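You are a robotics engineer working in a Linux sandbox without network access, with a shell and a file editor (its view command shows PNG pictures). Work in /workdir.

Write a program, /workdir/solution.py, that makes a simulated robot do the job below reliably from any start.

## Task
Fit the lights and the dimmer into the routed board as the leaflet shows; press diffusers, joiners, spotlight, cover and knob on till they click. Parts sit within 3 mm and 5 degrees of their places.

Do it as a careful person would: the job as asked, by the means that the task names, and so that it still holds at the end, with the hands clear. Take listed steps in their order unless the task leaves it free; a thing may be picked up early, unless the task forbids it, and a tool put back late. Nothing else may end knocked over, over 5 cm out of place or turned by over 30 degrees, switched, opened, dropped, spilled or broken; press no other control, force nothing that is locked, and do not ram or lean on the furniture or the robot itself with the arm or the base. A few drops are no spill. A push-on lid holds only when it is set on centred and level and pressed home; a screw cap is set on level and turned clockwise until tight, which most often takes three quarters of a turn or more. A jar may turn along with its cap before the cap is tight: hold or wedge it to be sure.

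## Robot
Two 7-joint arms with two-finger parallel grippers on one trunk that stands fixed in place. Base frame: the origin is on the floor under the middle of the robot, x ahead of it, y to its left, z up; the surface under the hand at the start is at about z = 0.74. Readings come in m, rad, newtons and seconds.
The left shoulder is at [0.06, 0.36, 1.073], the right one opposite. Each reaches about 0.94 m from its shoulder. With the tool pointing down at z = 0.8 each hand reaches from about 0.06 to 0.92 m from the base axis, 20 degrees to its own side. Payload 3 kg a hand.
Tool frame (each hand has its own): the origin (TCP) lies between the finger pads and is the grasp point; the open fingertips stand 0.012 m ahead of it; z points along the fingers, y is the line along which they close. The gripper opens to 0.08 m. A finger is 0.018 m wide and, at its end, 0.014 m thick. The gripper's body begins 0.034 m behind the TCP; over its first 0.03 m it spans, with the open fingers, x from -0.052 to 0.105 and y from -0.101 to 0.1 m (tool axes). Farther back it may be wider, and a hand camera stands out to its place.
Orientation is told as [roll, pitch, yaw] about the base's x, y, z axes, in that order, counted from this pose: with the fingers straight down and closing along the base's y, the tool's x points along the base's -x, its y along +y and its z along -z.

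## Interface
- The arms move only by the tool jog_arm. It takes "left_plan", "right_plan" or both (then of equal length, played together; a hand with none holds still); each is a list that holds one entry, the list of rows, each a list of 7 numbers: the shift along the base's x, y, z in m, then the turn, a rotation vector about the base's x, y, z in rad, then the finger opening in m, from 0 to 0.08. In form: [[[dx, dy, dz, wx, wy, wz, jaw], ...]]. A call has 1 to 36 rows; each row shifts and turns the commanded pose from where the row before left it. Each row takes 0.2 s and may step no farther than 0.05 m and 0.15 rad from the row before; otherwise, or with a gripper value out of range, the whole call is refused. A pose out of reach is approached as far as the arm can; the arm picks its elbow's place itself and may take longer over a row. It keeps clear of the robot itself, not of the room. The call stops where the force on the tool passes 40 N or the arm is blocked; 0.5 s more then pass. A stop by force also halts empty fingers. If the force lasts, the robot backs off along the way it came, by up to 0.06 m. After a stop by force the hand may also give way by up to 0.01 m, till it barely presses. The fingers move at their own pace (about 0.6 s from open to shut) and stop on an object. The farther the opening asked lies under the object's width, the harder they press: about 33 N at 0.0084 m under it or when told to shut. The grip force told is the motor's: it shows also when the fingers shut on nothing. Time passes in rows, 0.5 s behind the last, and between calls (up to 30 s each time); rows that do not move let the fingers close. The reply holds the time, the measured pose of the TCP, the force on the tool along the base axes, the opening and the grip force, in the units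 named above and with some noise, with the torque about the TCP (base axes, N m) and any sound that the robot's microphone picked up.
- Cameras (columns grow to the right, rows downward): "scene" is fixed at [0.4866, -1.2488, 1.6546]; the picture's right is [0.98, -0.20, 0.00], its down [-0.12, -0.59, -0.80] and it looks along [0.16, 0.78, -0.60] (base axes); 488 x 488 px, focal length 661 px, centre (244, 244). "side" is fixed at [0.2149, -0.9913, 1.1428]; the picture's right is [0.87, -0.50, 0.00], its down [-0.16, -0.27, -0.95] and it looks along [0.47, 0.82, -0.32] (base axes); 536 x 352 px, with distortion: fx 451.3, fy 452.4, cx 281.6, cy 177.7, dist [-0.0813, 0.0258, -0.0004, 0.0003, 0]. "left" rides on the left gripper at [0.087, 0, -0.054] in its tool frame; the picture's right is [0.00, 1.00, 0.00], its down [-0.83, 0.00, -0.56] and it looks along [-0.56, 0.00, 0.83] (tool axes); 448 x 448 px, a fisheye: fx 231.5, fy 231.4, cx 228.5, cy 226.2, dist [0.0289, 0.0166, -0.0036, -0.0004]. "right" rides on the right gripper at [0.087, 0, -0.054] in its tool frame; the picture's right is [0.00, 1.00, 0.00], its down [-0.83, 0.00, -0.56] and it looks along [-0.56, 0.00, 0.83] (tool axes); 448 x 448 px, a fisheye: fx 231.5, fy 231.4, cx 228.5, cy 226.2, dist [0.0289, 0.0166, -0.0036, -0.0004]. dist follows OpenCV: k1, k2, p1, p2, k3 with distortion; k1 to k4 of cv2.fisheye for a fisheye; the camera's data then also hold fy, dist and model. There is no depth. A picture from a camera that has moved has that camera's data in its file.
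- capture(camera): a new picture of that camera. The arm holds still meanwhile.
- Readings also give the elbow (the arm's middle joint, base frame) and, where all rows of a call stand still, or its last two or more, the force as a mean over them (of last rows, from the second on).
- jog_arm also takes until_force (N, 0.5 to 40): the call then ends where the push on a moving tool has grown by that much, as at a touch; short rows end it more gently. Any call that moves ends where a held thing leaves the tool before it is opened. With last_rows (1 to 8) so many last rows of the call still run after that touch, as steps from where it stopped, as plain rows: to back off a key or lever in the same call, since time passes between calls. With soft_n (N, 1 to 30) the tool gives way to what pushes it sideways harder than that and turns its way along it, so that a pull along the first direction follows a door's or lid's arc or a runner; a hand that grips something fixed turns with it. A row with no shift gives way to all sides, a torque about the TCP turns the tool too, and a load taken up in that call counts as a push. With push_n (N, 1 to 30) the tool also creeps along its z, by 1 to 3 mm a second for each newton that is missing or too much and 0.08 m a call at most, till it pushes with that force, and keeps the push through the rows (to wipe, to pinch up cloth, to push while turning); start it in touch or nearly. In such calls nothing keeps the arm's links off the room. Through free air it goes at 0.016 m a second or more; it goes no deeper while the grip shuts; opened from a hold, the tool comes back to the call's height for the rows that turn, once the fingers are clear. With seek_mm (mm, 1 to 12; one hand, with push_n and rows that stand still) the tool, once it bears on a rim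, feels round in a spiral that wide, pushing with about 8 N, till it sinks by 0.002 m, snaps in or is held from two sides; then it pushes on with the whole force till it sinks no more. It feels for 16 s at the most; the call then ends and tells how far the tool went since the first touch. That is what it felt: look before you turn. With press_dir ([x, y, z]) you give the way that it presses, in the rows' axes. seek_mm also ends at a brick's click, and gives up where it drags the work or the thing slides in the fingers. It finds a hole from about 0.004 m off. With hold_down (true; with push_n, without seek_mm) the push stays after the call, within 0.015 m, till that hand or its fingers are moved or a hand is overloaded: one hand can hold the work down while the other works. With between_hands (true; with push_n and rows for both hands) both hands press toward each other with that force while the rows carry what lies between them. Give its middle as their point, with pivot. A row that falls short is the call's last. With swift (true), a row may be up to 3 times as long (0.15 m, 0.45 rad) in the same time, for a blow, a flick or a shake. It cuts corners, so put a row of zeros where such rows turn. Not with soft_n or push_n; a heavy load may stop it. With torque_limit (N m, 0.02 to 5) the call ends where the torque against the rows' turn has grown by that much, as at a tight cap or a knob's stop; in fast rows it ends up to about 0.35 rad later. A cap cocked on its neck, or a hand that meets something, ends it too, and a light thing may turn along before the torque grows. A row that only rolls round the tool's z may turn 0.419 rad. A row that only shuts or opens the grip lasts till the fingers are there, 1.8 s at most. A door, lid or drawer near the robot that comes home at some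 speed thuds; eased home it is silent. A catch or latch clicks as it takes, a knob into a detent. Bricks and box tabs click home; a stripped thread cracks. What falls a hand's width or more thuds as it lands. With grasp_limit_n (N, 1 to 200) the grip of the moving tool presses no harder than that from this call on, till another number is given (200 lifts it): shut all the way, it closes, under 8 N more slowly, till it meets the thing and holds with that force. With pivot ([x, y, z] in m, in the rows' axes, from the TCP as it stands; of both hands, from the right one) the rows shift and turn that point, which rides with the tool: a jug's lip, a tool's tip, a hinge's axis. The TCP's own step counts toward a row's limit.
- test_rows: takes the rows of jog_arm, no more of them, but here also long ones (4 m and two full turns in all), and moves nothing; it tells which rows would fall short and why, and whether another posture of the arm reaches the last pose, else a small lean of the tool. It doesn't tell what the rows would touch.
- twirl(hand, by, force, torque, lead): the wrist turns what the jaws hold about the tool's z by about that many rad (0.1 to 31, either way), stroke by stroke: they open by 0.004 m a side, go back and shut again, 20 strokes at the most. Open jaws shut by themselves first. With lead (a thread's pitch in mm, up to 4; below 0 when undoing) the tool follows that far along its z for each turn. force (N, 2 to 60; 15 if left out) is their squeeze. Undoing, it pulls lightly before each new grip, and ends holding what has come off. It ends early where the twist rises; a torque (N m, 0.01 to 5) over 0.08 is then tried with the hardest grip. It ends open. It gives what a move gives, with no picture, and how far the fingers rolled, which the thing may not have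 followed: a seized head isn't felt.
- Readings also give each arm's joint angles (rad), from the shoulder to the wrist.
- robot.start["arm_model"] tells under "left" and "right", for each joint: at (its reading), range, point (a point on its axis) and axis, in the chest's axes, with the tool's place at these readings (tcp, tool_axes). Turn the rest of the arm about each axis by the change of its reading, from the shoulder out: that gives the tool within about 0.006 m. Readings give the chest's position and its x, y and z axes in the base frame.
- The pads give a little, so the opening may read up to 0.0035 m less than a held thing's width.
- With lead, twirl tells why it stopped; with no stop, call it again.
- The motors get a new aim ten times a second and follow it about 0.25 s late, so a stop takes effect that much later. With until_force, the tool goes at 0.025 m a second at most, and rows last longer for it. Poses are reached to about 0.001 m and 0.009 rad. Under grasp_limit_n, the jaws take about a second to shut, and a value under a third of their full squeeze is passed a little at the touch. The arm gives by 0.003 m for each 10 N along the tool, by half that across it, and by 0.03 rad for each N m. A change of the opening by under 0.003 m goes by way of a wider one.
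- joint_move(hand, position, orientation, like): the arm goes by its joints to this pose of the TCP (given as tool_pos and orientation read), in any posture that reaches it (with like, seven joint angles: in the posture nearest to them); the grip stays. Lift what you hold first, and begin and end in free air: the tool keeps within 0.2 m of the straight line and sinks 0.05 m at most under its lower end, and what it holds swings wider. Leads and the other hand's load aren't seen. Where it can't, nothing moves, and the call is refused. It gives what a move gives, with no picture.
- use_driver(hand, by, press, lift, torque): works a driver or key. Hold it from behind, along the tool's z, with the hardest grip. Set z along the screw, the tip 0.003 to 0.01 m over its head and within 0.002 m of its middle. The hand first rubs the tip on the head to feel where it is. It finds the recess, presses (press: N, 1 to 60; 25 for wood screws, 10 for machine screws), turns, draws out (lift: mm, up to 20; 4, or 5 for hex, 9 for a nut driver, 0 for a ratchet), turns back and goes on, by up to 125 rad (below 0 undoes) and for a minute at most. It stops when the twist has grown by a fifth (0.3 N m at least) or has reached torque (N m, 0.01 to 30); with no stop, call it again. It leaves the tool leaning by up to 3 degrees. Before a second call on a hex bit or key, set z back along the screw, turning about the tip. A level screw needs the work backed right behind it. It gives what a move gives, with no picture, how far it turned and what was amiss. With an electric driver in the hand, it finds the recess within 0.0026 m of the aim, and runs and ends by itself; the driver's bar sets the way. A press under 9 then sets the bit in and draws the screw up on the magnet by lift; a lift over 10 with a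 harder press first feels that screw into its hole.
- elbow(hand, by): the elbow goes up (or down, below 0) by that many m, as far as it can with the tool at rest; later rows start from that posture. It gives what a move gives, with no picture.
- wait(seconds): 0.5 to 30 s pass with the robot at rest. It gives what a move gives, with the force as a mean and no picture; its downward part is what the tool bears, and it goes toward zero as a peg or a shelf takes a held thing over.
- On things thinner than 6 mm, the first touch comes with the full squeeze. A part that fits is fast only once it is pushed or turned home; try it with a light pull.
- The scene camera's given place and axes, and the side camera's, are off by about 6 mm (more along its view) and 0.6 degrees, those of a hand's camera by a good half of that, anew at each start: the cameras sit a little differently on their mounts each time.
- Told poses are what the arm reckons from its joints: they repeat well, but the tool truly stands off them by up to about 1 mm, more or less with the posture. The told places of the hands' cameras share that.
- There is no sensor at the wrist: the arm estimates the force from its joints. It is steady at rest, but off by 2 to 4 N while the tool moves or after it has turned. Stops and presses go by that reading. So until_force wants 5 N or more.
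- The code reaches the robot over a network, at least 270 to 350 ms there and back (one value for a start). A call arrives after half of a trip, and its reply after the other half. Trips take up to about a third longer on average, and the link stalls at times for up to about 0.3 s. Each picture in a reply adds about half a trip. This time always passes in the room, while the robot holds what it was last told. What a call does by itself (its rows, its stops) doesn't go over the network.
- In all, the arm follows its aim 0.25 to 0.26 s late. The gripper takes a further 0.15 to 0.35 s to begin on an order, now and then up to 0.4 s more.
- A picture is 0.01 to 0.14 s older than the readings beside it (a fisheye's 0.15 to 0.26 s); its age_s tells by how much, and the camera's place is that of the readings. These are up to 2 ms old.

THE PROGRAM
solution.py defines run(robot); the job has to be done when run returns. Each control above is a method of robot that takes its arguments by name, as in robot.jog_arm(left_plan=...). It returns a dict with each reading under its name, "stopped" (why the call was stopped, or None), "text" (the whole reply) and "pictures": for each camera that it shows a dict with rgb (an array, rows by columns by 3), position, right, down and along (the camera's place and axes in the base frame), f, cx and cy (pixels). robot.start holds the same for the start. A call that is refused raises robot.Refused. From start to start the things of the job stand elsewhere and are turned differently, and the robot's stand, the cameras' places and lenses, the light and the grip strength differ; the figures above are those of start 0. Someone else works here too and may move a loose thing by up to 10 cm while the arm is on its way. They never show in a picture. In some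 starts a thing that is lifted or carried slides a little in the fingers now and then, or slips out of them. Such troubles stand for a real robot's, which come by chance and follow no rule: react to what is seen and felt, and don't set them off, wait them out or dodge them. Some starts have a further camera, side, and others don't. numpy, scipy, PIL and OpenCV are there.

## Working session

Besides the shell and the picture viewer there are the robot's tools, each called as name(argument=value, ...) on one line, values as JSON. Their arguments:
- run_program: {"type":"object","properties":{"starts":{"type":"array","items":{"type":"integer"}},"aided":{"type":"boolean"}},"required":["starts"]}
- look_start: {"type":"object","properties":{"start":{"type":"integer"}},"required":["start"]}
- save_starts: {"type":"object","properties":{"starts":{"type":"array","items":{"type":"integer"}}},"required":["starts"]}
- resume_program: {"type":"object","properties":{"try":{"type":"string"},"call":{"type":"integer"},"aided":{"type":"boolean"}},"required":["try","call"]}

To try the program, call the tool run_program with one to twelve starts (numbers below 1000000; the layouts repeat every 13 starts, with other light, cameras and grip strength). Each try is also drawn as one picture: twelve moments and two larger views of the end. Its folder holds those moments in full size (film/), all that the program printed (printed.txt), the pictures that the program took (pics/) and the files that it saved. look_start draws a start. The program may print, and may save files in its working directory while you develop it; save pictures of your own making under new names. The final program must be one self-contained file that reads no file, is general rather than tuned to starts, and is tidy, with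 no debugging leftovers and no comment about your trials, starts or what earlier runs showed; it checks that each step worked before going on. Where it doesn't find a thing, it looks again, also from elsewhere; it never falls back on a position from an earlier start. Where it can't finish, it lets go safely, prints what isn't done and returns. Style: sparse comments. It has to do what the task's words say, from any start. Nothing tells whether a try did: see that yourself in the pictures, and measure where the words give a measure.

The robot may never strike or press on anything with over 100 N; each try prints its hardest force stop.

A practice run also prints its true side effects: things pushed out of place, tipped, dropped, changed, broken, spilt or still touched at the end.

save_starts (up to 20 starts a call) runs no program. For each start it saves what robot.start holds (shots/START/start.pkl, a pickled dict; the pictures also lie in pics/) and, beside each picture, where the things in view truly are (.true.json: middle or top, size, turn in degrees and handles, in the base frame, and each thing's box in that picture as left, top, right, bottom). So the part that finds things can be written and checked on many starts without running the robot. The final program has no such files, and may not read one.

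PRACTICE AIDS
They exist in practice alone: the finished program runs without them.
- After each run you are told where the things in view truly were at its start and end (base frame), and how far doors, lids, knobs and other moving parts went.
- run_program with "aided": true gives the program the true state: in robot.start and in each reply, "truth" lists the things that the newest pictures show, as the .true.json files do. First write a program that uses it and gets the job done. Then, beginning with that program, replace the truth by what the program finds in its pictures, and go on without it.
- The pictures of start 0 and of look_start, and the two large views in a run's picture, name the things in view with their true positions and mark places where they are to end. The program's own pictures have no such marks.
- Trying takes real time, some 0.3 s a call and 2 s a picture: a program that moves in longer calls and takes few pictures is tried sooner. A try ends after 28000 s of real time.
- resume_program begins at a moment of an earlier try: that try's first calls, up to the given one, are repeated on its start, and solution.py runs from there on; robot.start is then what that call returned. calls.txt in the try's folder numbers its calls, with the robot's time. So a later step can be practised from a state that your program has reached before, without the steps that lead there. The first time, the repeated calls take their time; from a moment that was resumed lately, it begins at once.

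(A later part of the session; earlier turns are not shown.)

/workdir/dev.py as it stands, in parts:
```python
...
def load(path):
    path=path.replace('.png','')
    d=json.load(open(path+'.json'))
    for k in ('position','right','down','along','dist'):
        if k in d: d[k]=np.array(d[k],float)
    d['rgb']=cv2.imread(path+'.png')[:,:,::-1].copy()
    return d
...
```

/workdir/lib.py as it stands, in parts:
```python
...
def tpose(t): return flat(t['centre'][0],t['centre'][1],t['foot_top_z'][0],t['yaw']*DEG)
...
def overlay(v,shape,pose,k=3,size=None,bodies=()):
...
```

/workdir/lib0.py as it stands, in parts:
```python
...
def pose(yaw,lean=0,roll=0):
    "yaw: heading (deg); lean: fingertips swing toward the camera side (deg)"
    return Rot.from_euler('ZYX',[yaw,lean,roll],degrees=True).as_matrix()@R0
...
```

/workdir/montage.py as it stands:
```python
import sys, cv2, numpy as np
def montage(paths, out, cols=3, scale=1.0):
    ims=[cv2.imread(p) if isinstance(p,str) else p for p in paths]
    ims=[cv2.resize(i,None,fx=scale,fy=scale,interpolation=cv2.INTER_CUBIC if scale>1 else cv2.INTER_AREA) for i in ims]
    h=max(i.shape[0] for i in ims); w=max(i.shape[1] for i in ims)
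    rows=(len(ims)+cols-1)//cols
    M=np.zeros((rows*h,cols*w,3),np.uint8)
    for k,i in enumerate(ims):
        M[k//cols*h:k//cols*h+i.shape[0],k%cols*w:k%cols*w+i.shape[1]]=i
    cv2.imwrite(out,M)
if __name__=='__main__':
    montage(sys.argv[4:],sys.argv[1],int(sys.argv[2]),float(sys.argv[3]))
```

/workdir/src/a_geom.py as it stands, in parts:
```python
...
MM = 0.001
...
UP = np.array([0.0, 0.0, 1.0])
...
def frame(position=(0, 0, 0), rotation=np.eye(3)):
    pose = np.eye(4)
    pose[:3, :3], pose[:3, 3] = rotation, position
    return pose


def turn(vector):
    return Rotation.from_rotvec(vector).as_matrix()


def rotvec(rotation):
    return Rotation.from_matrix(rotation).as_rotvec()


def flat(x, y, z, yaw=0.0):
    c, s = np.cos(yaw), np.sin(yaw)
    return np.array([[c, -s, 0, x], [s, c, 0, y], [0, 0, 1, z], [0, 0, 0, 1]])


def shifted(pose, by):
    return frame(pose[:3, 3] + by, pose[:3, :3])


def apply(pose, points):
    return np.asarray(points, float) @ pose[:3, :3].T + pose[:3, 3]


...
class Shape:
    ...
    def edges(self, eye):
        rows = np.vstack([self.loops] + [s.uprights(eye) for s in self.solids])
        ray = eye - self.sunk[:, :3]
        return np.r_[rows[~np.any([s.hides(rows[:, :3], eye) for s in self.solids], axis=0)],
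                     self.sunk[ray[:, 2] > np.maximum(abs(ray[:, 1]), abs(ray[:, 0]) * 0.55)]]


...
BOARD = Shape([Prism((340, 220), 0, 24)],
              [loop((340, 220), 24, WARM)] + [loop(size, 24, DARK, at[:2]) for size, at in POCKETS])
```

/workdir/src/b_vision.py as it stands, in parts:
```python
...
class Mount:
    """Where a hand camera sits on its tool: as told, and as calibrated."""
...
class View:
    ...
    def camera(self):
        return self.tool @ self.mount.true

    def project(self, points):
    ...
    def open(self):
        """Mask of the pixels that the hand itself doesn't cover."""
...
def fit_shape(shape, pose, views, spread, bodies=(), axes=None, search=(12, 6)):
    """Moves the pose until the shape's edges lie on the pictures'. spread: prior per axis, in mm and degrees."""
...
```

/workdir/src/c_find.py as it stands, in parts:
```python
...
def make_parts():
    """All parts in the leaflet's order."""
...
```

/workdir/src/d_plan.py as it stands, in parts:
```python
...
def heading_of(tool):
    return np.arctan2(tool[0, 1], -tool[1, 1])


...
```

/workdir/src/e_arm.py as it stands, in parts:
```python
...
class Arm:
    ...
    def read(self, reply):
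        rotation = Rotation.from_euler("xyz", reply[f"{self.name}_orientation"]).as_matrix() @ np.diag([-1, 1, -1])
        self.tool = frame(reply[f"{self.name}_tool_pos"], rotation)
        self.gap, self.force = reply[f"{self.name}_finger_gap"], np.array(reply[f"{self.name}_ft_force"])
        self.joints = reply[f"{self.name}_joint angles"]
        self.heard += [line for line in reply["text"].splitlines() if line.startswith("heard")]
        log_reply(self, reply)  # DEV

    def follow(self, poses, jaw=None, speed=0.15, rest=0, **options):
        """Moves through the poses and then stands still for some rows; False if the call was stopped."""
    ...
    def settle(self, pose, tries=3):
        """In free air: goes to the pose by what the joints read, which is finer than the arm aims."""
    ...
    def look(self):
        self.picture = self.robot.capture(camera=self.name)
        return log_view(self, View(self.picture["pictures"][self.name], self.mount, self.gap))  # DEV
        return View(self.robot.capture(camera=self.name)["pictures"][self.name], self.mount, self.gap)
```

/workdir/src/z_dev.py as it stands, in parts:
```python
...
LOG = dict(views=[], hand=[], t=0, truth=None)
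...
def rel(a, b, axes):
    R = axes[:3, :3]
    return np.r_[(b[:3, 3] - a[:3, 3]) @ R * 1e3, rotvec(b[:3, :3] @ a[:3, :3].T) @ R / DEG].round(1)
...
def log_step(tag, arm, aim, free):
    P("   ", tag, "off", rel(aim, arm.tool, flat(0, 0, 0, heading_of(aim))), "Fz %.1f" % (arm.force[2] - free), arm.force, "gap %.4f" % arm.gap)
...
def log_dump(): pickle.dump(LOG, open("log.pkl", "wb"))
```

```bash
cd /workdir; wc -l src/*; cut -c1-170 runs/012_start11/printed.txt | grep -v "board board\|confirm" | head -150
```

```text
  199 src/a_geom.py
  200 src/b_vision.py
  285 src/c_find.py
  380 src/d_plan.py
   67 src/e_arm.py
  400 src/f_job.py
   41 src/z_dev.py
 1572 total
long light bar 0.72; long diffuser 0.65; medium light bar 0.75; medium diffuser 0.67; short light bar 0.77; short diffuser 0.67; spotlight 0.74; dimmer cover 0.74; dimmer
  64.2 survey ['joiner']
joiner 0.81; board [ 0.78 -0.03] to [ 0.65 -0.03]
  74.9 == set down dimmer module R c4.3 lean 20 (0.620 -0.108 h-178)>(0.618 -0.266 h149) strain 0.00 0.00
  90.5   v14 gripped dimmer module q 0.67 seen 0.80 at [0.622, -0.107, 0.7398] yaw 2.5 truth d [1. 1.] z 0.740 tilt 0
  94.6   v15 hand same 0.60 [-0.3 -0.   0.1  0.  -0.  -0. ] slid 0.63 [ 0.7 -0.1  1.2  0.  -1.2 -0.1] truth d [1.2 0.4] z 0.752 tilt 0
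rim gap 0.0568 0.057
 115.4     pulled off [ 0.2  0.5 -0.8 -0.   0.2  0.2] Fz 0.9 [3.5 2.5 0.9] gap 0.0568
 118.7 == fit long light bar L c2.6 lean 0 (0.721 0.183 h-172)>(0.716 -0.034 h89) strain 0.00 0.27
 137.8   v20 gripped long light bar q 0.75 seen 0.72 at [0.7209, 0.1838, 0.7398] yaw 7.9 truth d [0.9 0.8] z 0.740 tilt 0
 143.0   v21 hand same 0.66 [-0.1  0.  -0.1 -0.   0.4 -0. ] slid 0.68 [-0.1  0.  -0.3 -0.   0.5 -0. ] truth d [ 1.5 -0.1] z 0.775 tilt 0
 152.9     peck 0.0 0.0 off [ 0.2 -0.2  7.8 -0.1 -0.3 -0.1] Fz 2.9 [-1.   0.1 -0.4] gap 0.0174
 157.1   seat long light bar q 0.66 [ 0.2 -0.2  1.7  0.1  1.6 -0.3] truth d [ 1.1 -1.3] z 0.754 tilt 3
 157.1   seat long light bar q 0.54 [ 0.1 -0.3  0.   0.   0.  -0.2] truth d [ 1.1 -1.2] z 0.754 tilt 3
 157.1 == fit medium light bar L c3.1 lean 30 (0.908 0.225 h11)>(0.646 -0.158 h-1) strain 0.85 0.00
 169.6   v24 gripped medium light bar q 0.76 seen 0.63 at [0.9083, 0.2249, 0.7399] yaw 11.7 truth d [ 1.3 -0.1] z 0.740 tilt 0
 176.1   v25 hand same 0.68 [ 0.  0. -0. -0.  0. -0.] slid 0.72 [-0.   0.  -1.7 -0.  -0.5 -0. ] truth d [1.4 0. ] z 0.775 tilt 0
 180.4   v26 hand same 0.70 [-0.  0. -0. -0.  0. -0.] slid 0.74 [-0.1  0.  -1.5 -0.  -0.3 -0. ] truth d [ 1.4 -0. ] z 0.770 tilt 0
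 190.3     peck 0.0 0.0 off [ 0.4  0.   8.6 -0.  -0.2 -0.3] Fz 3.2 [-0.1 -0.2  2.6] gap 0.0173
 197.0     peck 0.9 0.0 off [ 0.5 -0.6  8.6 -0.4 -0.1 -0.3] Fz 4.2 [-1.6 -0.1  2.4] gap 0.0173
 203.7     peck -0.9 0.0 off [ 0.6 -0.3  8.3  0.  -0.2 -0.2] Fz 2.5 [0.1 0.6 1.2] gap 0.0173
 210.4     peck 0.0 0.8 off [-0.  -0.1  8.8 -0.1  0.1 -0.2] Fz 3.2 [ 0.5 -0.1  1.8] gap 0.0173
 216.9     peck 0.0 -0.8 off [ 0.6 -0.6  8.3 -0.2 -0.2 -0.1] Fz 4.0 [-0.8  0.4  1.7] gap 0.0173
 223.8     peck 1.8 0.0 off [ 0.4 -0.1  8.5 -0.2 -0.  -0.1] Fz 2.4 [-0.2  0.1  1.9] gap 0.0173
 230.5     peck -1.8 0.0 off [-0.2 -0.6  7.5 -0.4 -0.4 -0.2] Fz 1.8 [-1.1 -1.8 -0.3] gap 0.0173
 234.7   seat medium light bar q 0.73 [ 0.   0.5 -0.7 -0.   0.7  0.1] truth d [ 1.1 -0.3] z 0.754 tilt 0
 234.7   seat medium light bar q 0.73 [ 0.2  0.5 -0.  -0.   0.   0.1] truth d [ 1.3 -0.3] z 0.754 tilt 0
 234.7 == fit short light bar L c3.5 lean 30 (0.922 0.382 h-3)>(0.667 0.091 h-1) strain 0.84 0.60
 249.6   v29 gripped short light bar q 0.68 seen 0.66 at [0.9218, 0.3817, 0.7399] yaw 176.6 truth d [0.8 0.7] z 0.740 tilt 0
 255.6   v30 hand same 0.68 [ 0.2  0.  -0.  -0.   0.  -0. ] slid 0.70 [ 0.2  0.  -0.4 -0.  -0.  -0.1] truth d [ 0.2 -0. ] z 0.776 tilt 0
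 259.9   v31 hand same 0.63 [-0.  0. -0. -0.  0. -0.] slid 0.63 [-0.5  0.  -0.7 -0.   1.1 -0. ] truth d [ 0.8 -0.1] z 0.771 tilt 0
 269.8     peck 0.0 0.0 off [ 0.3 -0.4  8.6  0.3 -0.2  0.2] Fz 3.7 [-1.4  1.7  4.9] gap 0.0173
 276.5     peck 0.9 0.0 off [-0.1 -0.7  8.7  0.1 -0.2  0.2] Fz 4.8 [-2.8  1.6  4.1] gap 0.0173
 283.3     peck -0.9 0.0 off [ 0.  -0.1  8.3  0.1 -0.2  0.3] Fz 5.2 [-1.6  1.2  4.1] gap 0.0173
 289.9     peck 0.0 0.8 off [ 0.2 -0.   8.8  0.2 -0.   0.2] Fz 4.6 [-1.1  1.7  4.3] gap 0.0173
 296.6     peck 0.0 -0.8 off [ 0.3 -0.8  8.7  0.1 -0.2  0.1] Fz 4.5 [-1.9  1.9  4.8] gap 0.0173
 303.3     peck 1.8 0.0 off [ 0.3 -0.   8.9  0.2 -0.2  0.2] Fz 3.4 [0.2 1.5 4.7] gap 0.0173
 309.9     peck -1.8 0.0 off [ 0.1 -0.4  8.   0.1  0.1  0.2] Fz 3.1 [ 0.6 -1.   4.4] gap 0.0173
 315.5   seat short light bar q 0.77 [-0.3  0.5 -2.1 -0.1  1.3  0. ] truth d [ 0.4 -0.4] z 0.754 tilt 0
 315.5   seat short light bar q 0.74 [ 0.5  0.5 -0.  -0.  -0.   0. ] truth d [ 1.2 -0.4] z 0.754 tilt 0
 315.5 == fit long diffuser L c2.6 lean 0 (0.809 0.302 h-167)>(0.717 -0.035 h89) strain 0.00 0.29
 330.5   v34 gripped long diffuser q 0.69 seen 0.61 at [0.8086, 0.3022, 0.7402] yaw 12.6 truth d [0.6 1.2] z 0.740 tilt 0
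 336.1   v35 hand same 0.67 [-0.  -0.   0.   0.  -0.1 -0. ] slid 0.67 [ 0.5  0.   0.   0.  -0.3 -0. ] truth d [ 1.4 -0.2] z 0.782 tilt 0
 345.9    [left]  ['heard: snap'] [0.717, -0.034, 0.789] F [2.2 2.9 5.9]
 345.9     peck 0.0 0.0 off [-0.1 -0.4  5.3  0.2  0.1  0. ] Fz 4.7 [2.2 2.9 5.9] gap 0.0171
 352.4     peck 0.9 0.0 off [-0.2 -0.2  5.3 -0.  -0.  -0. ] Fz 3.5 [-0.7  2.1  2.1] gap 0.0171
 359.0     peck -0.9 0.0 off [-0.3 -0.1  4.1  0.   0.6 -0. ] Fz 4.0 [-0.2  2.2  1.5] gap 0.0171
 365.6     peck 0.0 0.8 off [ 0.8 -0.   5.3 -0.2 -0.   0.1] Fz 4.7 [2.3 2.7 1.8] gap 0.0171
 372.3     peck 0.0 -0.8 off [ 0.4 -0.3  5.3 -0.3 -0.   0. ] Fz 6.2 [-4.8  1.8  4.3] gap 0.0171
 378.7     peck 1.8 0.0 off [-0.1 -0.6  5.3 -0.1 -0.   0.1] Fz 5.3 [0.5 0.8 3. ] gap 0.0171
 385.4     peck -1.8 0.0 off [-0.4  0.2  4.1 -0.   0.5  0.1] Fz 3.1 [3.1 4.  2. ] gap 0.0171
 388.3     press off [-0.2  0.9  1.   0.2  0.5  0. ] Fz 1.6 [-0.4  4.3  0.5] gap 0.0171
 389.8     press off [ 0.   0.6  0.3  0.1  0.5 -0.1] Fz 3.4 [-0.7  4.5  2.3] gap 0.0171
 391.3     press off [-0.   0.3  0.3  0.2  0.5 -0.2] Fz 6.2 [-2.7  5.3  5.1] gap 0.0171
 392.9     press off [-0.   0.3  0.3  0.1  0.5 -0.1] Fz 9.5 [-2.8  5.5  8.4] gap 0.0171
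 394.3     press off [-0.   0.2  0.3  0.1  0.5 -0.1] Fz 13.0 [-4.3  6.5 11.9] gap 0.0171
 395.8     press off [-0.1  0.1  0.2  0.1  0.4 -0.1] Fz 16.5 [-6.1  7.5 15.4] gap 0.0171
 397.2     press off [ 0.1  0.   0.   0.1  0.4 -0.1] Fz 20.0 [-7.6  8.4 18.9] gap 0.0171
 401.5   seat long diffuser q 0.68 [ 0.3 -0.1  0.7  0.   0.1  0.2] truth d [1.6 0.2] z 0.765 tilt 0
 401.5 == fit medium diffuser L c2.4 lean 20 (0.679 0.415 h153)>(0.645 -0.158 h-1) strain 0.00 0.00
 414.7   v38 gripped medium diffuser q 0.84 seen 0.60 at [0.6793, 0.415, 0.74] yaw 152.8 truth d [1.3 1. ] z 0.740 tilt 0
 422.2   v39 hand same 0.63 [ 0. -0.  0. -0. -0. -0.] slid 0.64 [-1.3 -0.   2.7  0.   4.2 -0. ] truth d [ 0.5 -0.5] z 0.781 tilt 0
 432.1     peck 0.0 0.0 off [ 0.6  0.1  4.5 -0.2 -0.2 -0.1] Fz 3.3 [-2.2  0.9  0.8] gap 0.0171
 438.6     peck 0.9 0.0 off [ 0.5 -0.4  4.4 -0.1 -0.4 -0. ] Fz 3.2 [-1.   0.2  1.4] gap 0.0171
 445.4     peck -0.9 0.0 off [-0.2 -0.4  1.8  0.  -0.   0.2] Fz -0.9 [-0.7 -1.2 -3.2] gap 0.0171
 446.8     press off [-0.2 -0.6  0.8 -0.1 -0.   0.3] Fz 1.6 [-1.1 -0.4 -0.7] gap 0.0171
 448.3    [left]  ['heard: snap'] [0.644, -0.158, 0.787] F [-2.1  0.4  1.3]
 448.3     press off [-0.7 -0.9 -0.1 -0.1 -0.   0.3] Fz 3.6 [-2.1  0.4  1.3] gap 0.0171
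 452.3   seat medium diffuser q 0.71 [-0.2 -0.2  1.5 -0.2  0.4 -0.2] truth d [-0.2 -0.5] z 0.765 tilt 0
 452.3 == fit short diffuser L c2.2 lean 20 (0.638 0.271 h151)>(0.667 0.091 h179) strain 0.00 0.00
 465.8   v42 gripped short diffuser q 0.73 seen 0.68 at [0.6389, 0.2722, 0.7401] yaw 150.7 truth d [0.9 1.2] z 0.740 tilt 0
 469.9   v43 hand same 0.70 [-0.  0. -0. -0. -0.  0.] slid 0.72 [ 0.2  0.  -0.1 -0.  -1.   0. ] truth d [1.1 1. ] z 0.781 tilt 1
 479.9     peck 0.0 0.0 off [ 0.  -0.1  2.4  0.  -0.   0.3] Fz 0.7 [ 0.6 -1.2  1.5] gap 0.0171
 481.3    [left]  ['heard: snap'] [0.666, 0.091, 0.786] F [ 0.3 -1.1  3.4]
 481.3     press off [-0.3  0.2  0.2  0.  -0.   0.3] Fz 2.6 [ 0.3 -1.1  3.4] gap 0.0171
 485.4   seat short diffuser q 0.76 [-0.4 -0.3  0.5  0.2  0.3  0.2] truth d [0.2 1. ] z 0.765 tilt 0
 485.4 == fit joiner R c2.6 lean 10 (0.721 -0.264 h15)>(0.720 0.093 h44) strain 0.16 0.37
 506.1   v46 gripped joiner q 0.52 seen 0.68 at [0.7176, -0.2646, 0.7401] yaw -0.0 truth d [-0.4  0.4] z 0.740 tilt 0
 511.6   v47 hand same 0.59 [-0.1  0.   0.  -0.   0.   0. ] slid 0.59 [ 0.2 -0.   0.3 -0.   0.2 -0. ] truth d [-0.9 -0.2] z 0.775 tilt 0
 521.4     peck 0.0 0.0 off [ 0.5  0.1  9.1 -0.3  0.1 -0. ] Fz 6.6 [-1.4 -3.   5.7] gap 0.0288
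 528.0     peck 0.9 0.0 off [ 0.4 -0.3  9.8 -0.3  0.1 -0. ] Fz 4.9 [-2.1 -3.6  4.9] gap 0.0288
 534.6     peck -0.9 0.0 off [-0.2 -0.   6.8 -0.1 -0.3 -0. ] Fz 1.4 [ 1.5 -3.3  1.3] gap 0.0288
 536.5    [right]  ['heard: snap'] [0.718, 0.093, 0.779] F [ 3.  -2.2  0.9]
 536.5     press off [-0.7  0.3  0.4 -0.3 -0.3  0.1] Fz 1.0 [ 3.  -2.2  0.9] gap 0.0288
 541.2   seat joiner q 0.44 [-0.8 -0.4 -0.   0.   2.8  0. ] truth d [-1.4  1.1] z 0.754 tilt 0
 541.2 == fit joiner R c2.5 lean 10 (0.606 -0.439 h-75)>(0.715 -0.161 h-46) strain 0.00 0.00
 556.4   v50 gripped joiner q 0.74 seen 0.68 at [0.6053, -0.4347, 0.7403] yaw -0.0 truth d [-0.7  1.3] z 0.740 tilt 0
 561.6   v51 hand same 0.71 [-0.2  0.   0.1  0.   0.  -0. ] slid 0.76 [ 0.3 -0.   0.8  0.   0.3 -0. ] truth d [-0.6  1.3] z 0.776 tilt 0
 571.5     peck 0.0 0.0 off [ 0.  -0.4  6.6  0.3 -0.3 -0. ] Fz 0.4 [-1.9  1.2  0.3] gap 0.0288
 573.4    [right]  ['heard: snap'] [0.715, -0.16, 0.778] F [-3.6 -0.3  5. ]
 573.4     press off [-0.3 -0.9  0.8  0.2 -0.3 -0. ] Fz 5.1 [-3.6 -0.3  5. ] gap 0.0288
 577.9   seat joiner q 0.34 [-0.8  0.1  1.2  0.1  1.5  0. ] truth d [-0.6  1.1] z 0.754 tilt 0
 577.9 == fit joiner R c2.6 lean 20 (0.890 -0.339 h-15)>(0.573 -0.157 h-16) strain 0.54 0.43
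 590.5   v54 gripped joiner q 0.60 seen 0.69 at [0.8887, -0.3384, 0.7404] yaw 0.0 truth d [-1.3  1.6] z 0.741 tilt 0
 596.3   v55 hand same 0.64 [ 0.1 -0.  -0.   0.  -0.1 -0. ] slid 0.66 [ 0.4 -0.  -0.9  0.  -4.2 -0. ] truth d [-1.2  0.7] z 0.776 tilt 0
 606.0     peck 0.0 0.0 off [-0.4 -0.5  7.3 -0.3  0.2 -0. ] Fz 3.8 [-1.2 -0.6  4.3] gap 0.0286
 607.8    [right]  ['heard: snap'] [0.574, -0.158, 0.78] F [-2.8 -0.2  0.8]
 607.8     press off [-0.3 -0.9 -1.1 -0.2  0.2  0.2] Fz 0.3 [-2.8 -0.2  0.8] gap 0.0286
 611.9   seat joiner q 0.56 [ 0.  -0.1  0.3  0.1 -0.8 -0. ] truth d [-0.7  0.4] z 0.754 tilt 0
 611.9 == fit spotlight R c2.1 lean 20 (0.805 -0.254 h-75)>(0.615 -0.033 h-45) strain 0.00 0.00
 624.3   v58 gripped spotlight q 0.77 seen 0.73 at [0.8051, -0.2536, 0.7402] yaw -0.0 truth d [0.1 1.4] z 0.740 tilt 0
 629.5   v59 hand same 0.80 [-0.1  0.   0.   0.  -0.  -0. ] slid 0.86 [ 0.8 -0.   0.9  0.  -1.  -0. ] truth d [-1.   1.5] z 0.776 tilt 0
 639.3     peck 0.0 0.0 off [ 0.4 -0.   7.5  0.1  0.  -0. ] Fz 1.8 [ 0.4 -0.5  1.4] gap 0.0522
 641.2     press off [ 0.5  0.3  4.8  0.2  0.  -0. ] Fz 10.9 [-2.4 -1.7 10.5] gap 0.0522
 642.6     press off [ 0.6  0.3  3.8  0.2  0.  -0. ] Fz 14.9 [-3.6 -3.3 14.5] gap 0.0522
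 644.0    [right]  ['heard: snap'] [0.616, -0.033, 0.78] F [-2.4 -2.5 11.8]
 644.0     press off [ 0.4  0.2  0.6  0.2 -0.1 -0. ] Fz 12.2 [-2.4 -2.5 11.8] gap 0.0522
 648.2   seat spotlight q 0.82 [-0.4  0.  -0.1 -0.1  0.4 -0. ] truth d [-0.4  0.8] z 0.754 tilt 1
 648.2 == fit dimmer module R c2.0 lean 10 (0.616 -0.266 h-30)>(0.592 0.093 h-1) strain 0.07 0.00
 659.9   v62 gripped dimmer module q 0.67 seen 0.74 at [0.6153, -0.2665, 0.7402] yaw -30.6 truth d [-0.7  0.5] z 0.740 tilt 0
lost dimmer module 0.0048 [0.59 0.09 0.8 ]
dimmer module 0.7;  670.3 == fit dimmer module R c2.0 lean 10 (0.593 0.093 h-1)>(0.592 0.093 h-1) strain 0.00 0.00
 681.4   v65 gripped dimmer module q 0.31 seen 0.74 at [0.5916, 0.0932, 0.7639] yaw -0.9 truth d [-2.4  0.2] z 0.754 tilt 15
 684.0   v66 hand same 0.30 [-0.4  0.1  0.1 -0.  -0.1  0. ] slid 0.78 [  5.7   0.2  -4.   -0.  -14.8   0. ] truth d [-1.8  0.1] z 0.766 tilt 15
 688.4   v67 hand same 0.71 [ 0.   0.1  0.  -0.  -0.2  0. ] slid 0.71 [ 0.5  0.1  0.3  0.  -0.5  0. ] truth d [-1.5  0.5] z 0.769 tilt 0
 698.4     peck 0.0 0.0 off [ 1.3  0.4  9.9  0.1 -0.   0.1] Fz 5.9 [-2.4 -1.3  5.3] gap 0.0429
 705.0     peck 0.9 0.0 off [ 0.5  0.   9.6  0.2 -0.2  0.2] Fz 5.9 [ 1.2 -0.3  4.4] gap 0.0429
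 711.7     peck -0.9 0.0 off [ 0.2 -0.4  8.5 -0.1 -0.4 -0. ] Fz 6.0 [-2.7 -2.3  4.7] gap 0.0429
 718.5     peck 0.0 0.8 off [ 0.7 -0.8  9.6  0.1 -0.4  0.2] Fz 6.9 [-0.1 -2.7  5.3] gap 0.0429
 725.2     peck 0.0 -0.8 off [-0.3  0.5  9.1  0.1 -0.4 -0.3] Fz 4.6 [-2.4 -1.5  3.2] gap 0.0429
 731.9     peck 1.8 0.0 off [-0.4  0.   9.7 -0.2 -0.4  0.2] Fz 6.3 [-1.3 -1.1  4.5] gap 0.0429
 738.6     peck -1.8 0.0 off [-0.  -0.5  7.  -0.  -0.3 -0.4] Fz 0.5 [ 1.7  0.3 -0.7] gap 0.0429
 742.6   seat dimmer module q 0.75 [-0.   0.2  0.6  0.3  0.  -0.1] truth d [-0.   0.1] z 0.754 tilt 0
 742.6   seat dimmer module q 0.73 [-0.  -0.4  0.   0.   0.  -0.1] truth d [-0.6  0.1] z 0.754 tilt 0
 742.6 == fit dimmer cover R c2.1 lean 10 (0.808 -0.349 h-65)>(0.591 0.093 h-1) strain 0.00 0.00
 757.1   v70 gripped dimmer cover q 0.81 seen 0.77 at [0.8083, -0.3481, 0.7407] yaw 25.3 truth d [-0.7  0.9] z 0.740 tilt 0
 763.9   v71 hand same 0.72 [-0.3  0.   0.2  0.  -0.  -0. ] slid 0.78 [ 0.3 -0.   0.9  0.  -0.5  0. ] truth d [-0.4  0.5] z 0.786 tilt 0
 773.8     peck 0.0 0.0 off [-0.5  0.3  6.6  0.1 -0.2 -0.2] Fz 0.4 [ 0.2 -0.8  0.3] gap 0.0525
 775.6    [right]  ['heard: snap'] [0.591, 0.093, 0.781] F [ 0.4 -3.2  3.4]
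 775.6     press off [ 0.  -0.4  1.   0.1 -0.4 -0.2] Fz 3.5 [ 0.4 -3.2  3.4] gap 0.0525
 780.2   seat dimmer cover q 0.82 [-0.4  0.5  0.9  0.5  0.1 -0.1] truth d [-0.3  0.6] z 0.764 tilt 0
 780.2 == fit dimmer knob R c2.0 lean 20 (0.655 -0.355 h90)>(0.591 0.093 h134) strain 0.00 0.00
 798.0   v74 gripped dimmer knob q 0.61 seen 0.53 at [0.6552, -0.3559, 0.74] yaw 0.0 truth d [ 0.2 -0.9] z 0.740 tilt 0
 804.5   v75 hand same 0.75 [ 0.  0.  0.  0. -0.  0.] slid 0.93 [ 1.2 -0.   1.3  0.  -1.3  0. ] truth d [1.4 0.1] z 0.804 tilt 0
 814.2     peck 0.0 0.0 off [-0.2 -0.   8.3 -0.1  0.2 -0. ] Fz 1.9 [-0.9  1.2  1.1] gap 0.0270
 816.1     press off [ 0.1 -0.   1.4 -0.1  0.2 -0. ] Fz 3.3 [-0.1  0.7  2.5] gap 0.0270
 817.6    [right]  ['heard: snap'] [0.592, 0.092, 0.797] F [-1.4  1.   5.1]
 817.6     press off [ 0.1  0.1  0.6 -0.1  0.1 -0. ] Fz 5.9 [-1.4  1.   5.1] gap 0.0270
 821.6   seat dimmer knob q 0.00 [0. 0. 0. 0. 0. 0.] truth d [0. 0.] z 0.780 tilt 0
 834.8     pushed off [0.2 0.1 0.2 0.2 0.  0.3] Fz 0.1 [-4.8 -0.1  0.1] gap 0.0800
```

View /workdir/runs/012_start11/film.png

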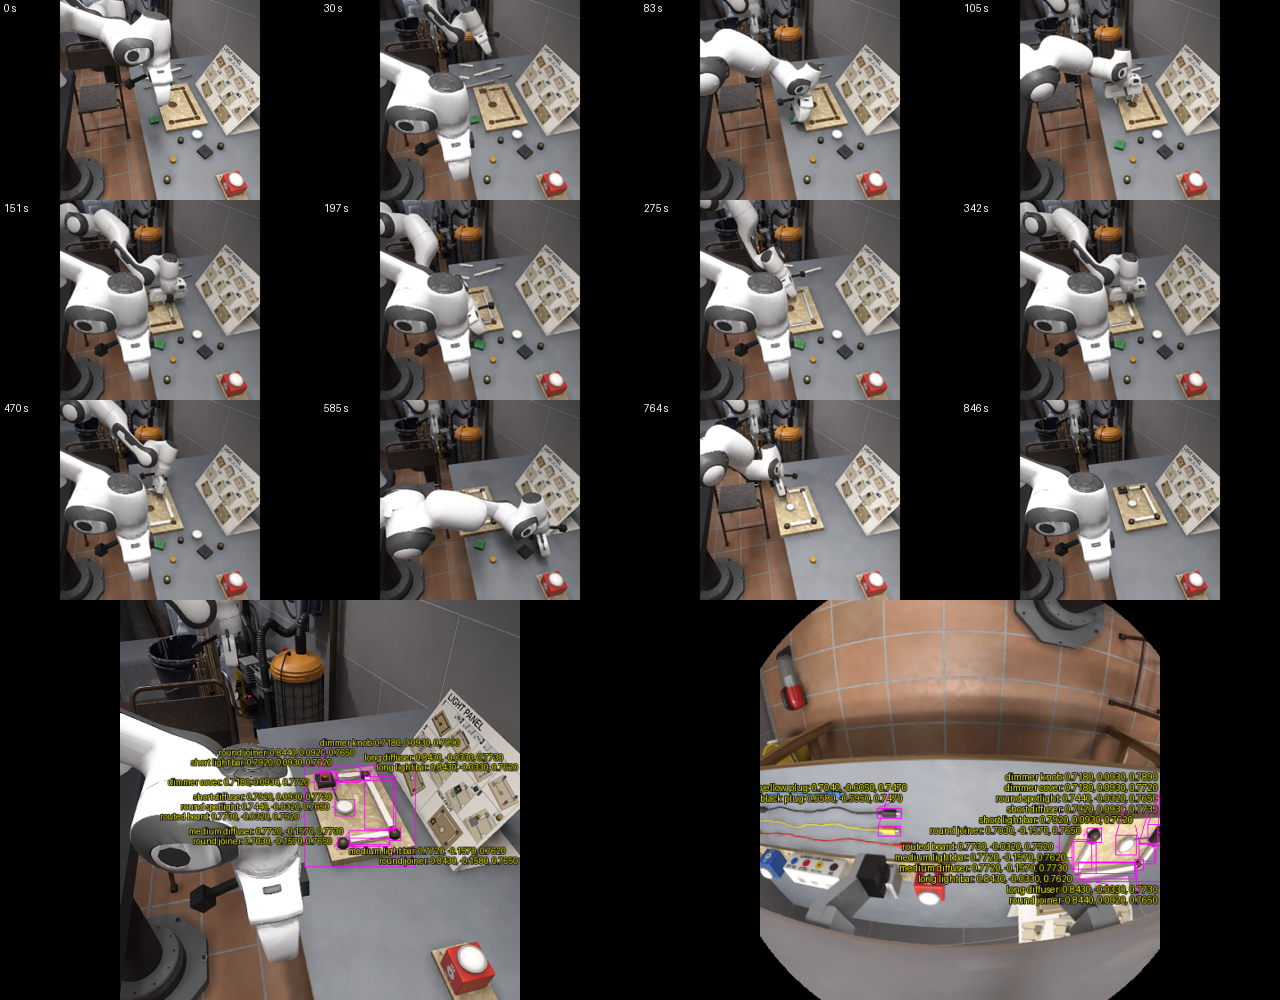

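```bash
cd /workdir; ls -l --time-style=full-iso runs/012_start11 | cut -c30-; cat >> lib.py <<'EOF'
def loadrun(r):
    L=pickle.load(open(glob.glob(f'/workdir/runs/{r}*/log.pkl')[0],'rb')); V=[]
    for d in L['views']:
        pic=dict(d['pic']); pic['rgb']=cv2.imdecode(pic['rgb'],1)
        m=Mount(d['told']); m.true=d['true']; m.slack=3
        v=View(pic,m,d['gap']); v.truth=d['truth']; v.hand=d['hand']; v.t=d['t']; V.append(v)
    return L,V
def truth(v,name,near=None):
    ts=[t for t in v.truth if t['name'].endswith(name)]
    return min(ts,key=lambda t:0 if near is None else norm(np.array(t['centre'][:2])-near[:2]))
PARTS={p.name:p for p in make_parts()}
EOF
cat > t8.py <<'EOF'
from lib import *
L,V=loadrun('012'); ims=[]
for h in (1,8): print(rel(V[h].mount.told,V[-1 if h==8 else 26].mount.true,np.eye(4)))
for i,name,hold in L['hand']:
    if i in (26,31,47,67):
        v=V[i]; sh=PARTS[name].shape; p=v.tool@hold
        b=fit_shape(BOARD,tpose(truth(v,'board')),[v],(1.5,1.5,.6,.25,.25,.6),[apply(p,sh.hull)],search=(6,))
        print(i,name,b.error,b.pose[:3,3]*1e3)
        im=overlay(v,BOARD,b.pose,2,bodies=[apply(p,sh.hull)])
        for q in v.project(apply(p,sh.edges(apply(inv(p),v.camera[:3,3]))[:,:3])): cv2.circle(im,tuple(((q+.5)*2-.5).round().astype(int).tolist()),1,(255,0,0),-1)
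        ims.append(im[60:800,130:770])
montage(ims,'v/a.png',2,1)
EOF
python t8.py
```

```text
9928 1970-01-01 00:00:00.000000000 +0000 calls.txt
4096 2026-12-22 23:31:07.017090425 +0000 film
4899 1970-01-01 00:00:00.000000000 +0000 film.png
9300 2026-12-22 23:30:21.841088520 +0000 log.pkl
4096 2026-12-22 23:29:53.855163897 +0000 pics
9960 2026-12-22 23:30:12.657129355 +0000 printed.txt
6086 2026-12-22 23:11:13.325986283 +0000 solution.py
[ 1.5  2.5 -3.3 -0.4  0.4  0.2]
[-0.9  1.  -2.9 -0.1 -0.1 -0.3]
26 medium light bar [0.13 0.13 0.21 0.16 0.15 0.08] [647.37 -33.61 740.36]
31 short light bar [0.15 0.16 0.24 0.2  0.17 0.08] [647.35 -33.64 740.22]
47 joiner [0.15 0.22 0.46 0.19 0.18 0.07] [645.25 -33.4  739.91]
67 dimmer module [0.15 0.34 0.29 0.18 0.13 0.16] [646.73 -33.1  740.34]
```

View /workdir/v/a.png

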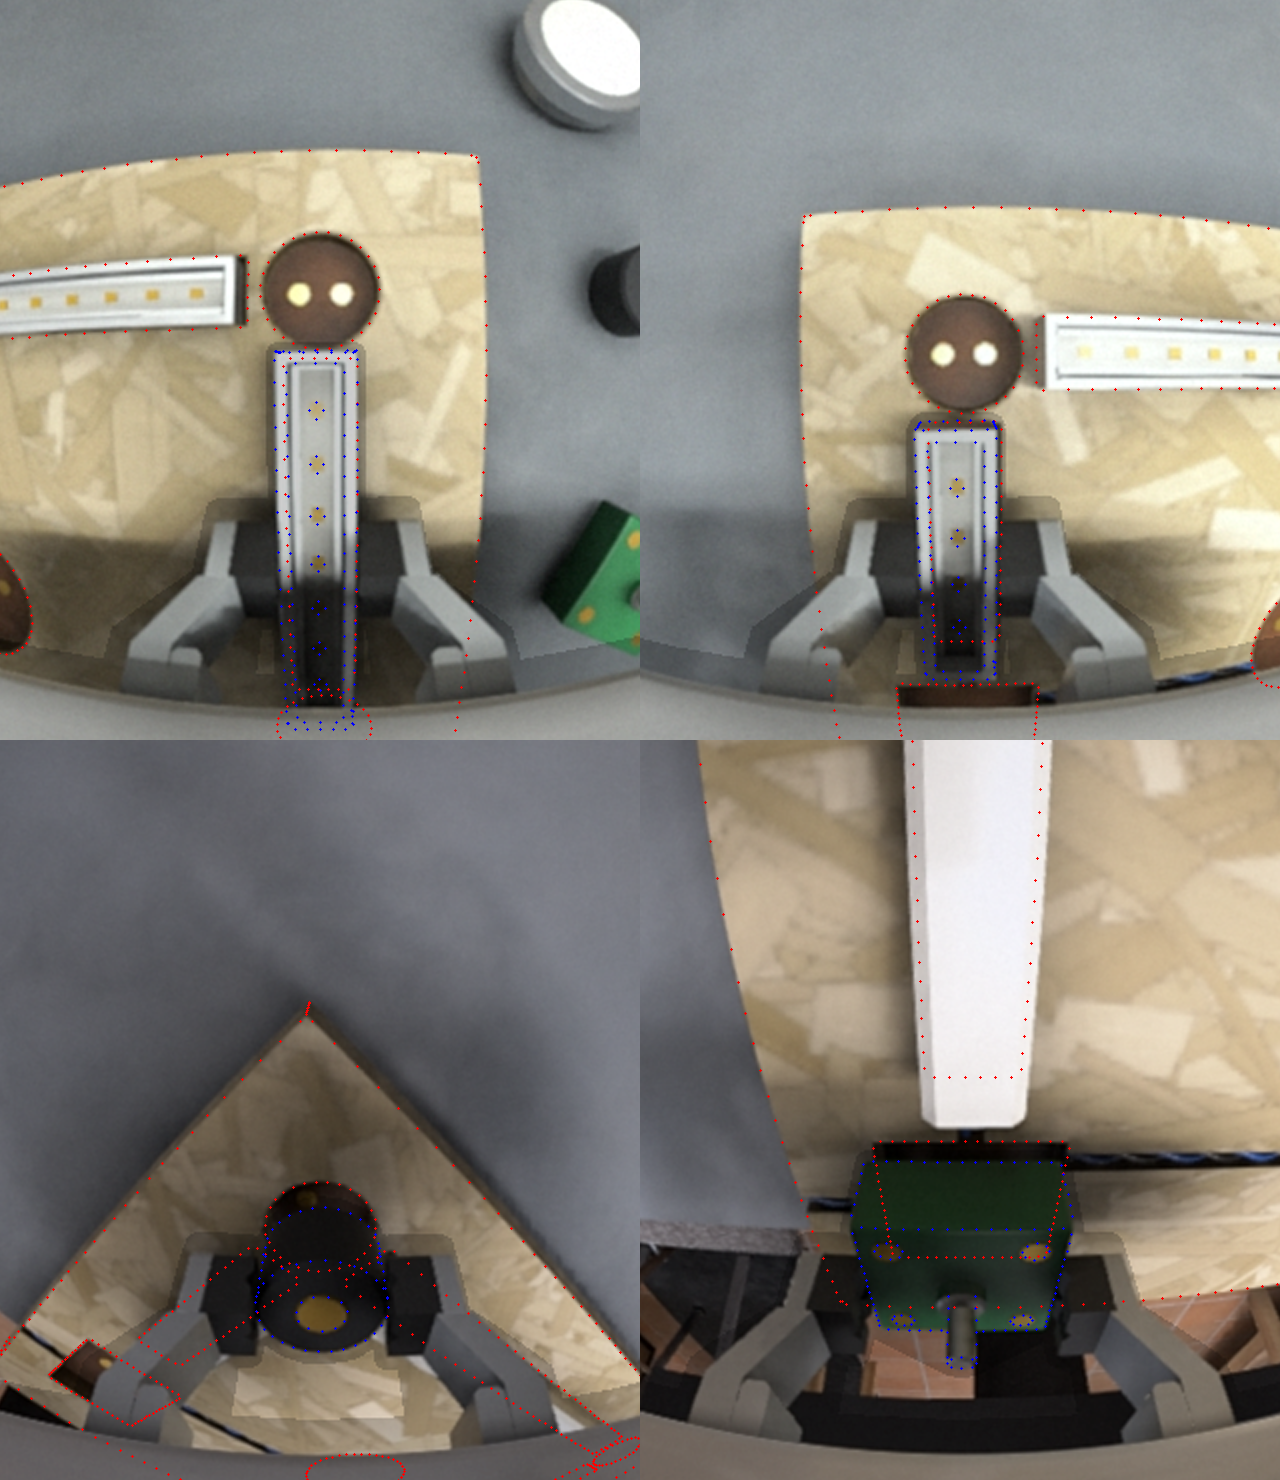

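```bash
cd /workdir; awk '$2>174 && $2<192' runs/012_start11/calls.txt | tr '\n' ';'; grep -n "board board" runs/012_start11/printed.txt | cut -c1-130 | head -14
cat src/a_geom.py src/b_vision.py src/c_find.py src/d_plan.py src/e_arm.py src/z_dev.py > solution.py
cat >> solution.py <<'EOF'
def run(robot):
    a=Arm.__new__(Arm); a.robot=robot; a.name='left'; a.side=1; a.heard=[]; a.read(robot.start); a.aim=a.tool; a.jaw=0.0
    NOM=frame([0.087,0,-0.054],np.array([[0,1,0],[-0.8267,0,-0.5627],[-0.5627,0,0.8267]]).T); NOM[:3,:3]=turn(rotvec(NOM[:3,:3]))
    a.mount=Mount(NOM); base=a.tool; print(base[:3,3]*1e3, robot.start.keys())
    H=flat(0,0,0,heading_of(base))
    for x,y in [(0,0),(-2.7,0),(-1.8,0),(-0.9,0),(0.9,0),(2.7,0),(0,-1.6),(0,1.6),(-1,0.8),(-1,-0.8)]:
        aim=shifted(base,H[:3,:3]@[x*MM,y*MM,0]); a.settle(aim); f=a.force[2]
        a.follow([shifted(aim,-UP*0.0065)],speed=0.012,rest=2); log_step('peck %.1f %.1f'%(x,y),a,aim,f)
        a.look(); print([(t['name'],t['centre'],t['foot_top_z'],t['yaw'],t['tilt']) for t in LOG['truth'] if t['name'] in('medium light bar','routed board')])
        a.follow([aim],speed=0.03)
    log_dump()
EOF
```

```text
80 176.1 s jog_arm;81 176.4 s capture;82 177.9 s jog_arm;83 179.1 s jog_arm;84 180.4 s jog_arm;85 180.8 s capture;86 182.3 s jog_arm;87 183.5 s jog_arm;88 184.8 s jog_arm;89 186.0 s jog_arm;90 187.2 s jog_arm;91 188.5 s jog_arm;92 190.3 s jog_arm;93 191.4 s jog_arm;11: 105.1   v17 board board q 0.93 seen 0.43 at [0.7754, -0.0326, 0.7405] yaw -90.6 truth d [-0.6  0.4] z 0.740 tilt 0
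14: 118.7   v18 board board q 0.92 seen 0.43 at [0.6458, -0.0334, 0.7405] yaw -90.8 truth d [-0.2  0.6] z 0.740 tilt 0
19: 143.0   v21 board board q 0.91 seen 0.29 at [0.6476, -0.0332, 0.7406] yaw -90.7 truth d [1.6 0.8] z 0.740 tilt 0
21: 157.1   v22 board board q 0.91 seen 0.46 at [0.6473, -0.0332, 0.7405] yaw -90.7 truth d [1.3 0.8] z 0.740 tilt 0
28: 176.1   v25 board board q 0.93 seen 0.22 at [0.6476, -0.0337, 0.7406] yaw -90.7 truth d [1.6 0.3] z 0.740 tilt 0
30: 180.4   v26 board board q 0.93 seen 0.20 at [0.6475, -0.0336, 0.7403] yaw -90.6 truth d [1.5 0.4] z 0.740 tilt 0
38: 234.7   v27 board board q 0.95 seen 0.27 at [0.6475, -0.0337, 0.7408] yaw -90.6 truth d [1.5 0.3] z 0.740 tilt 0
45: 255.6   v30 board board q 0.94 seen 0.21 at [0.6474, -0.0334, 0.7403] yaw -90.6 truth d [1.4 0.6] z 0.740 tilt 0
47: 259.9   v31 board board q 0.92 seen 0.17 at [0.6474, -0.0337, 0.7402] yaw -90.6 truth d [1.4 0.3] z 0.740 tilt 0
55: 315.5   v32 board board q 0.92 seen 0.26 at [0.6473, -0.0337, 0.7404] yaw -90.6 truth d [1.3 0.3] z 0.740 tilt 0
62: 336.1   v35 board board q 0.91 seen 0.21 at [0.6477, -0.0333, 0.7404] yaw -90.7 truth d [1.7 0.7] z 0.740 tilt 0
78: 401.5   v36 board board q 0.93 seen 0.30 at [0.6469, -0.0333, 0.7406] yaw -90.9 truth d [0.9 0.7] z 0.740 tilt 0
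84: 422.2   v39 board board q 0.90 seen 0.23 at [0.6466, -0.0338, 0.7405] yaw -90.8 truth d [0.6 0.2] z 0.740 tilt 0
91: 452.3   v40 board board q 0.94 seen 0.31 at [0.6466, -0.0338, 0.7406] yaw -90.8 truth d [0.6 0.2] z 0.740 tilt 0
```

resume_program(try="012_start11", call=91, aided=true)

```text
start 11: the program ran to its end; ended at 258 s after 57 calls; force stops 0; side effects: lp bar medium is still touched; picture: runs/013_start11/film.png
truly, at the start (base frame, m): routed board middle [0.776, -0.033, 0.752], turned -91.0 degrees; long light bar middle [0.72, 0.182, 0.748], turned 8.0 degrees; medium light bar middle [0.907, 0.225, 0.748], turned 12.0 degrees; short light bar middle [0.921, 0.381, 0.748], turned 177.0 degrees; dimmer module middle [0.621, -0.109, 0.759], turned 92.0 degrees; long diffuser middle [0.808, 0.301, 0.748], turned -167.0 degrees; medium diffuser middle [0.678, 0.414, 0.748], turned -27.0 degrees; short diffuser middle [0.637, 0.271, 0.748], turned -29.0 degrees; round joiner middle [0.89, -0.34, 0.751], turned 102.0 degrees; round joiner middle [0.606, -0.436, 0.751], turned -51.0 degrees; round joiner middle [0.719, -0.266, 0.751], turned -95.0 degrees; round spotlight middle [0.806, -0.255, 0.751], turned -86.0 degrees; dimmer cover middle [0.808, -0.349, 0.747], turned 25.0 degrees; dimmer knob middle [0.655, -0.355, 0.749], turned 119.0 degrees
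truly, at the end (base frame, m): routed board middle [0.646, -0.034, 0.752], turned -91.0 degrees; long light bar middle [0.716, -0.033, 0.767], turned -91.0 degrees; medium light bar middle [0.646, -0.159, 0.776], turned -1.0 degrees; short light bar middle [0.921, 0.381, 0.748], turned 177.0 degrees; dimmer module middle [0.616, -0.267, 0.759], turned 59.0 degrees; long diffuser middle [0.808, 0.301, 0.748], turned -167.0 degrees; medium diffuser middle [0.678, 0.414, 0.748], turned -27.0 degrees; short diffuser middle [0.637, 0.271, 0.748], turned -29.0 degrees; round joiner middle [0.89, -0.34, 0.751], turned 102.0 degrees; round joiner middle [0.606, -0.436, 0.751], turned -51.0 degrees; round joiner middle [0.719, -0.266, 0.751], turned -95.0 degrees; round spotlight middle [0.806, -0.255, 0.751], turned -86.0 degrees; dimmer cover middle [0.808, -0.349, 0.747], turned 25.0 degrees; dimmer knob middle [0.655, -0.355, 0.749], turned 119.0 degrees; black plug middle [0.658, -0.595, 0.747], turned 90.0 degrees; yellow plug middle [0.704, -0.605, 0.747], turned 90.0 degrees
r_force', 'right_joint angles', 'right_elbow', "left joints allow a turn about the tool's z of", 'chest position', 'chest axes', 'truth', 'pictures', 'arm_model'])
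 190.3     peck 0.0 0.0 off [ 0.2 -0.2 -3.5 -0.1 -0.3  0.2] Fz 4.3 [ 0.1 -0.4  3.7] gap 0.0173
[('routed board', [0.646, -0.034, 0.752], [0.74, 0.764], -91.0, 0), ('medium light bar', [0.647, -0.158, 0.772], [0.763, 0.78], -1.0, 0)]
 197.7     peck -2.7 0.0 off [ 0.4  0.5 -3.3  0.   0.1  0. ] Fz 5.1 [-1.3 -0.5  3.5] gap 0.0173
[('routed board', [0.646, -0.034, 0.752], [0.74, 0.764], -91.0, 0), ('medium light bar', [0.645, -0.157, 0.772], [0.764, 0.78], -1.0, 0)]
 204.9     peck -1.8 0.0 off [ 0.9 -0.  -3.6  0.  -0.   0.1] Fz 5.4 [-2.9  0.4  3.6] gap 0.0173
[('routed board', [0.646, -0.034, 0.752], [0.74, 0.764], -91.0, 0), ('medium light bar', [0.646, -0.159, 0.771], [0.763, 0.779], -1.0, 0)]
 212.3     peck -0.9 0.0 off [-0.7 -0.9 -4.2 -0.4 -0.3 -0.1] Fz 3.7 [-2.3  1.1  1.6] gap 0.0173
[('routed board', [0.646, -0.034, 0.752], [0.74, 0.764], -91.0, 0), ('medium light bar', [0.645, -0.159, 0.771], [0.763, 0.779], -1.0, 0)]
 219.8     peck 0.9 0.0 off [ 0.4 -0.1 -3.7 -0.  -0.4  0.3] Fz 5.2 [0.5 0.6 3.3] gap 0.0173
[('routed board', [0.646, -0.034, 0.752], [0.74, 0.764], -91.0, 0), ('medium light bar', [0.648, -0.158, 0.772], [0.763, 0.78], -1.0, 1)]
 227.1     peck 2.7 0.0 off [ 0.2 -0.7 -3.7  0.1 -0.6  0. ] Fz 4.8 [ 0.8 -0.1  2.6] gap 0.0173
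[('routed board', [0.646, -0.034, 0.752], [0.74, 0.764], -91.0, 0), ('medium light bar', [0.65, -0.159, 0.771], [0.763, 0.78], -1.0, 1)]
 234.4     peck 0.0 -1.6 off [-0.1 -0.3 -4.   0.1 -0.5 -0.3] Fz 3.8 [-0.4  0.9  2.9] gap 0.0173
[('routed board', [0.646, -0.034, 0.752], [0.74, 0.764], -91.0, 0), ('medium light bar', [0.647, -0.159, 0.771], [0.762, 0.78], -1.0, 1)]
 241.8     peck 0.0 1.6 off [ 0.6 -1.  -3.3  0.   0.2 -0.2] Fz 5.2 [-1.  -1.3  4.9] gap 0.0173
[('routed board', [0.646, -0.034, 0.752], [0.74, 0.764], -91.0, 0), ('medium light bar', [0.648, -0.157, 0.772], [0.764, 0.78], -1.0, 0)]
 248.9     peck -1.0 0.8 off [ 0.2 -0.6 -3.3  0.2  0.2 -0.2] Fz 6.2 [-0.6  0.4  4.6] gap 0.0173
[('routed board', [0.646, -0.034, 0.752], [0.74, 0.764], -91.0, 0), ('medium light bar', [0.646, -0.157, 0.772], [0.764, 0.78], -1.0, 1)]
 256.3     peck -1.0 -0.8 off [-0.2 -0.6 -4.2  0.   0.1  0.3] Fz 3.7 [-2.   0.6  2.2] gap 0.0173
[('routed board', [0.646, -0.034, 0.752], [0.74, 0.764], -91.0, 0), ('medium light bar', [0.646, -0.159, 0.771], [0.763, 0.779], -1.0, 0)]
```

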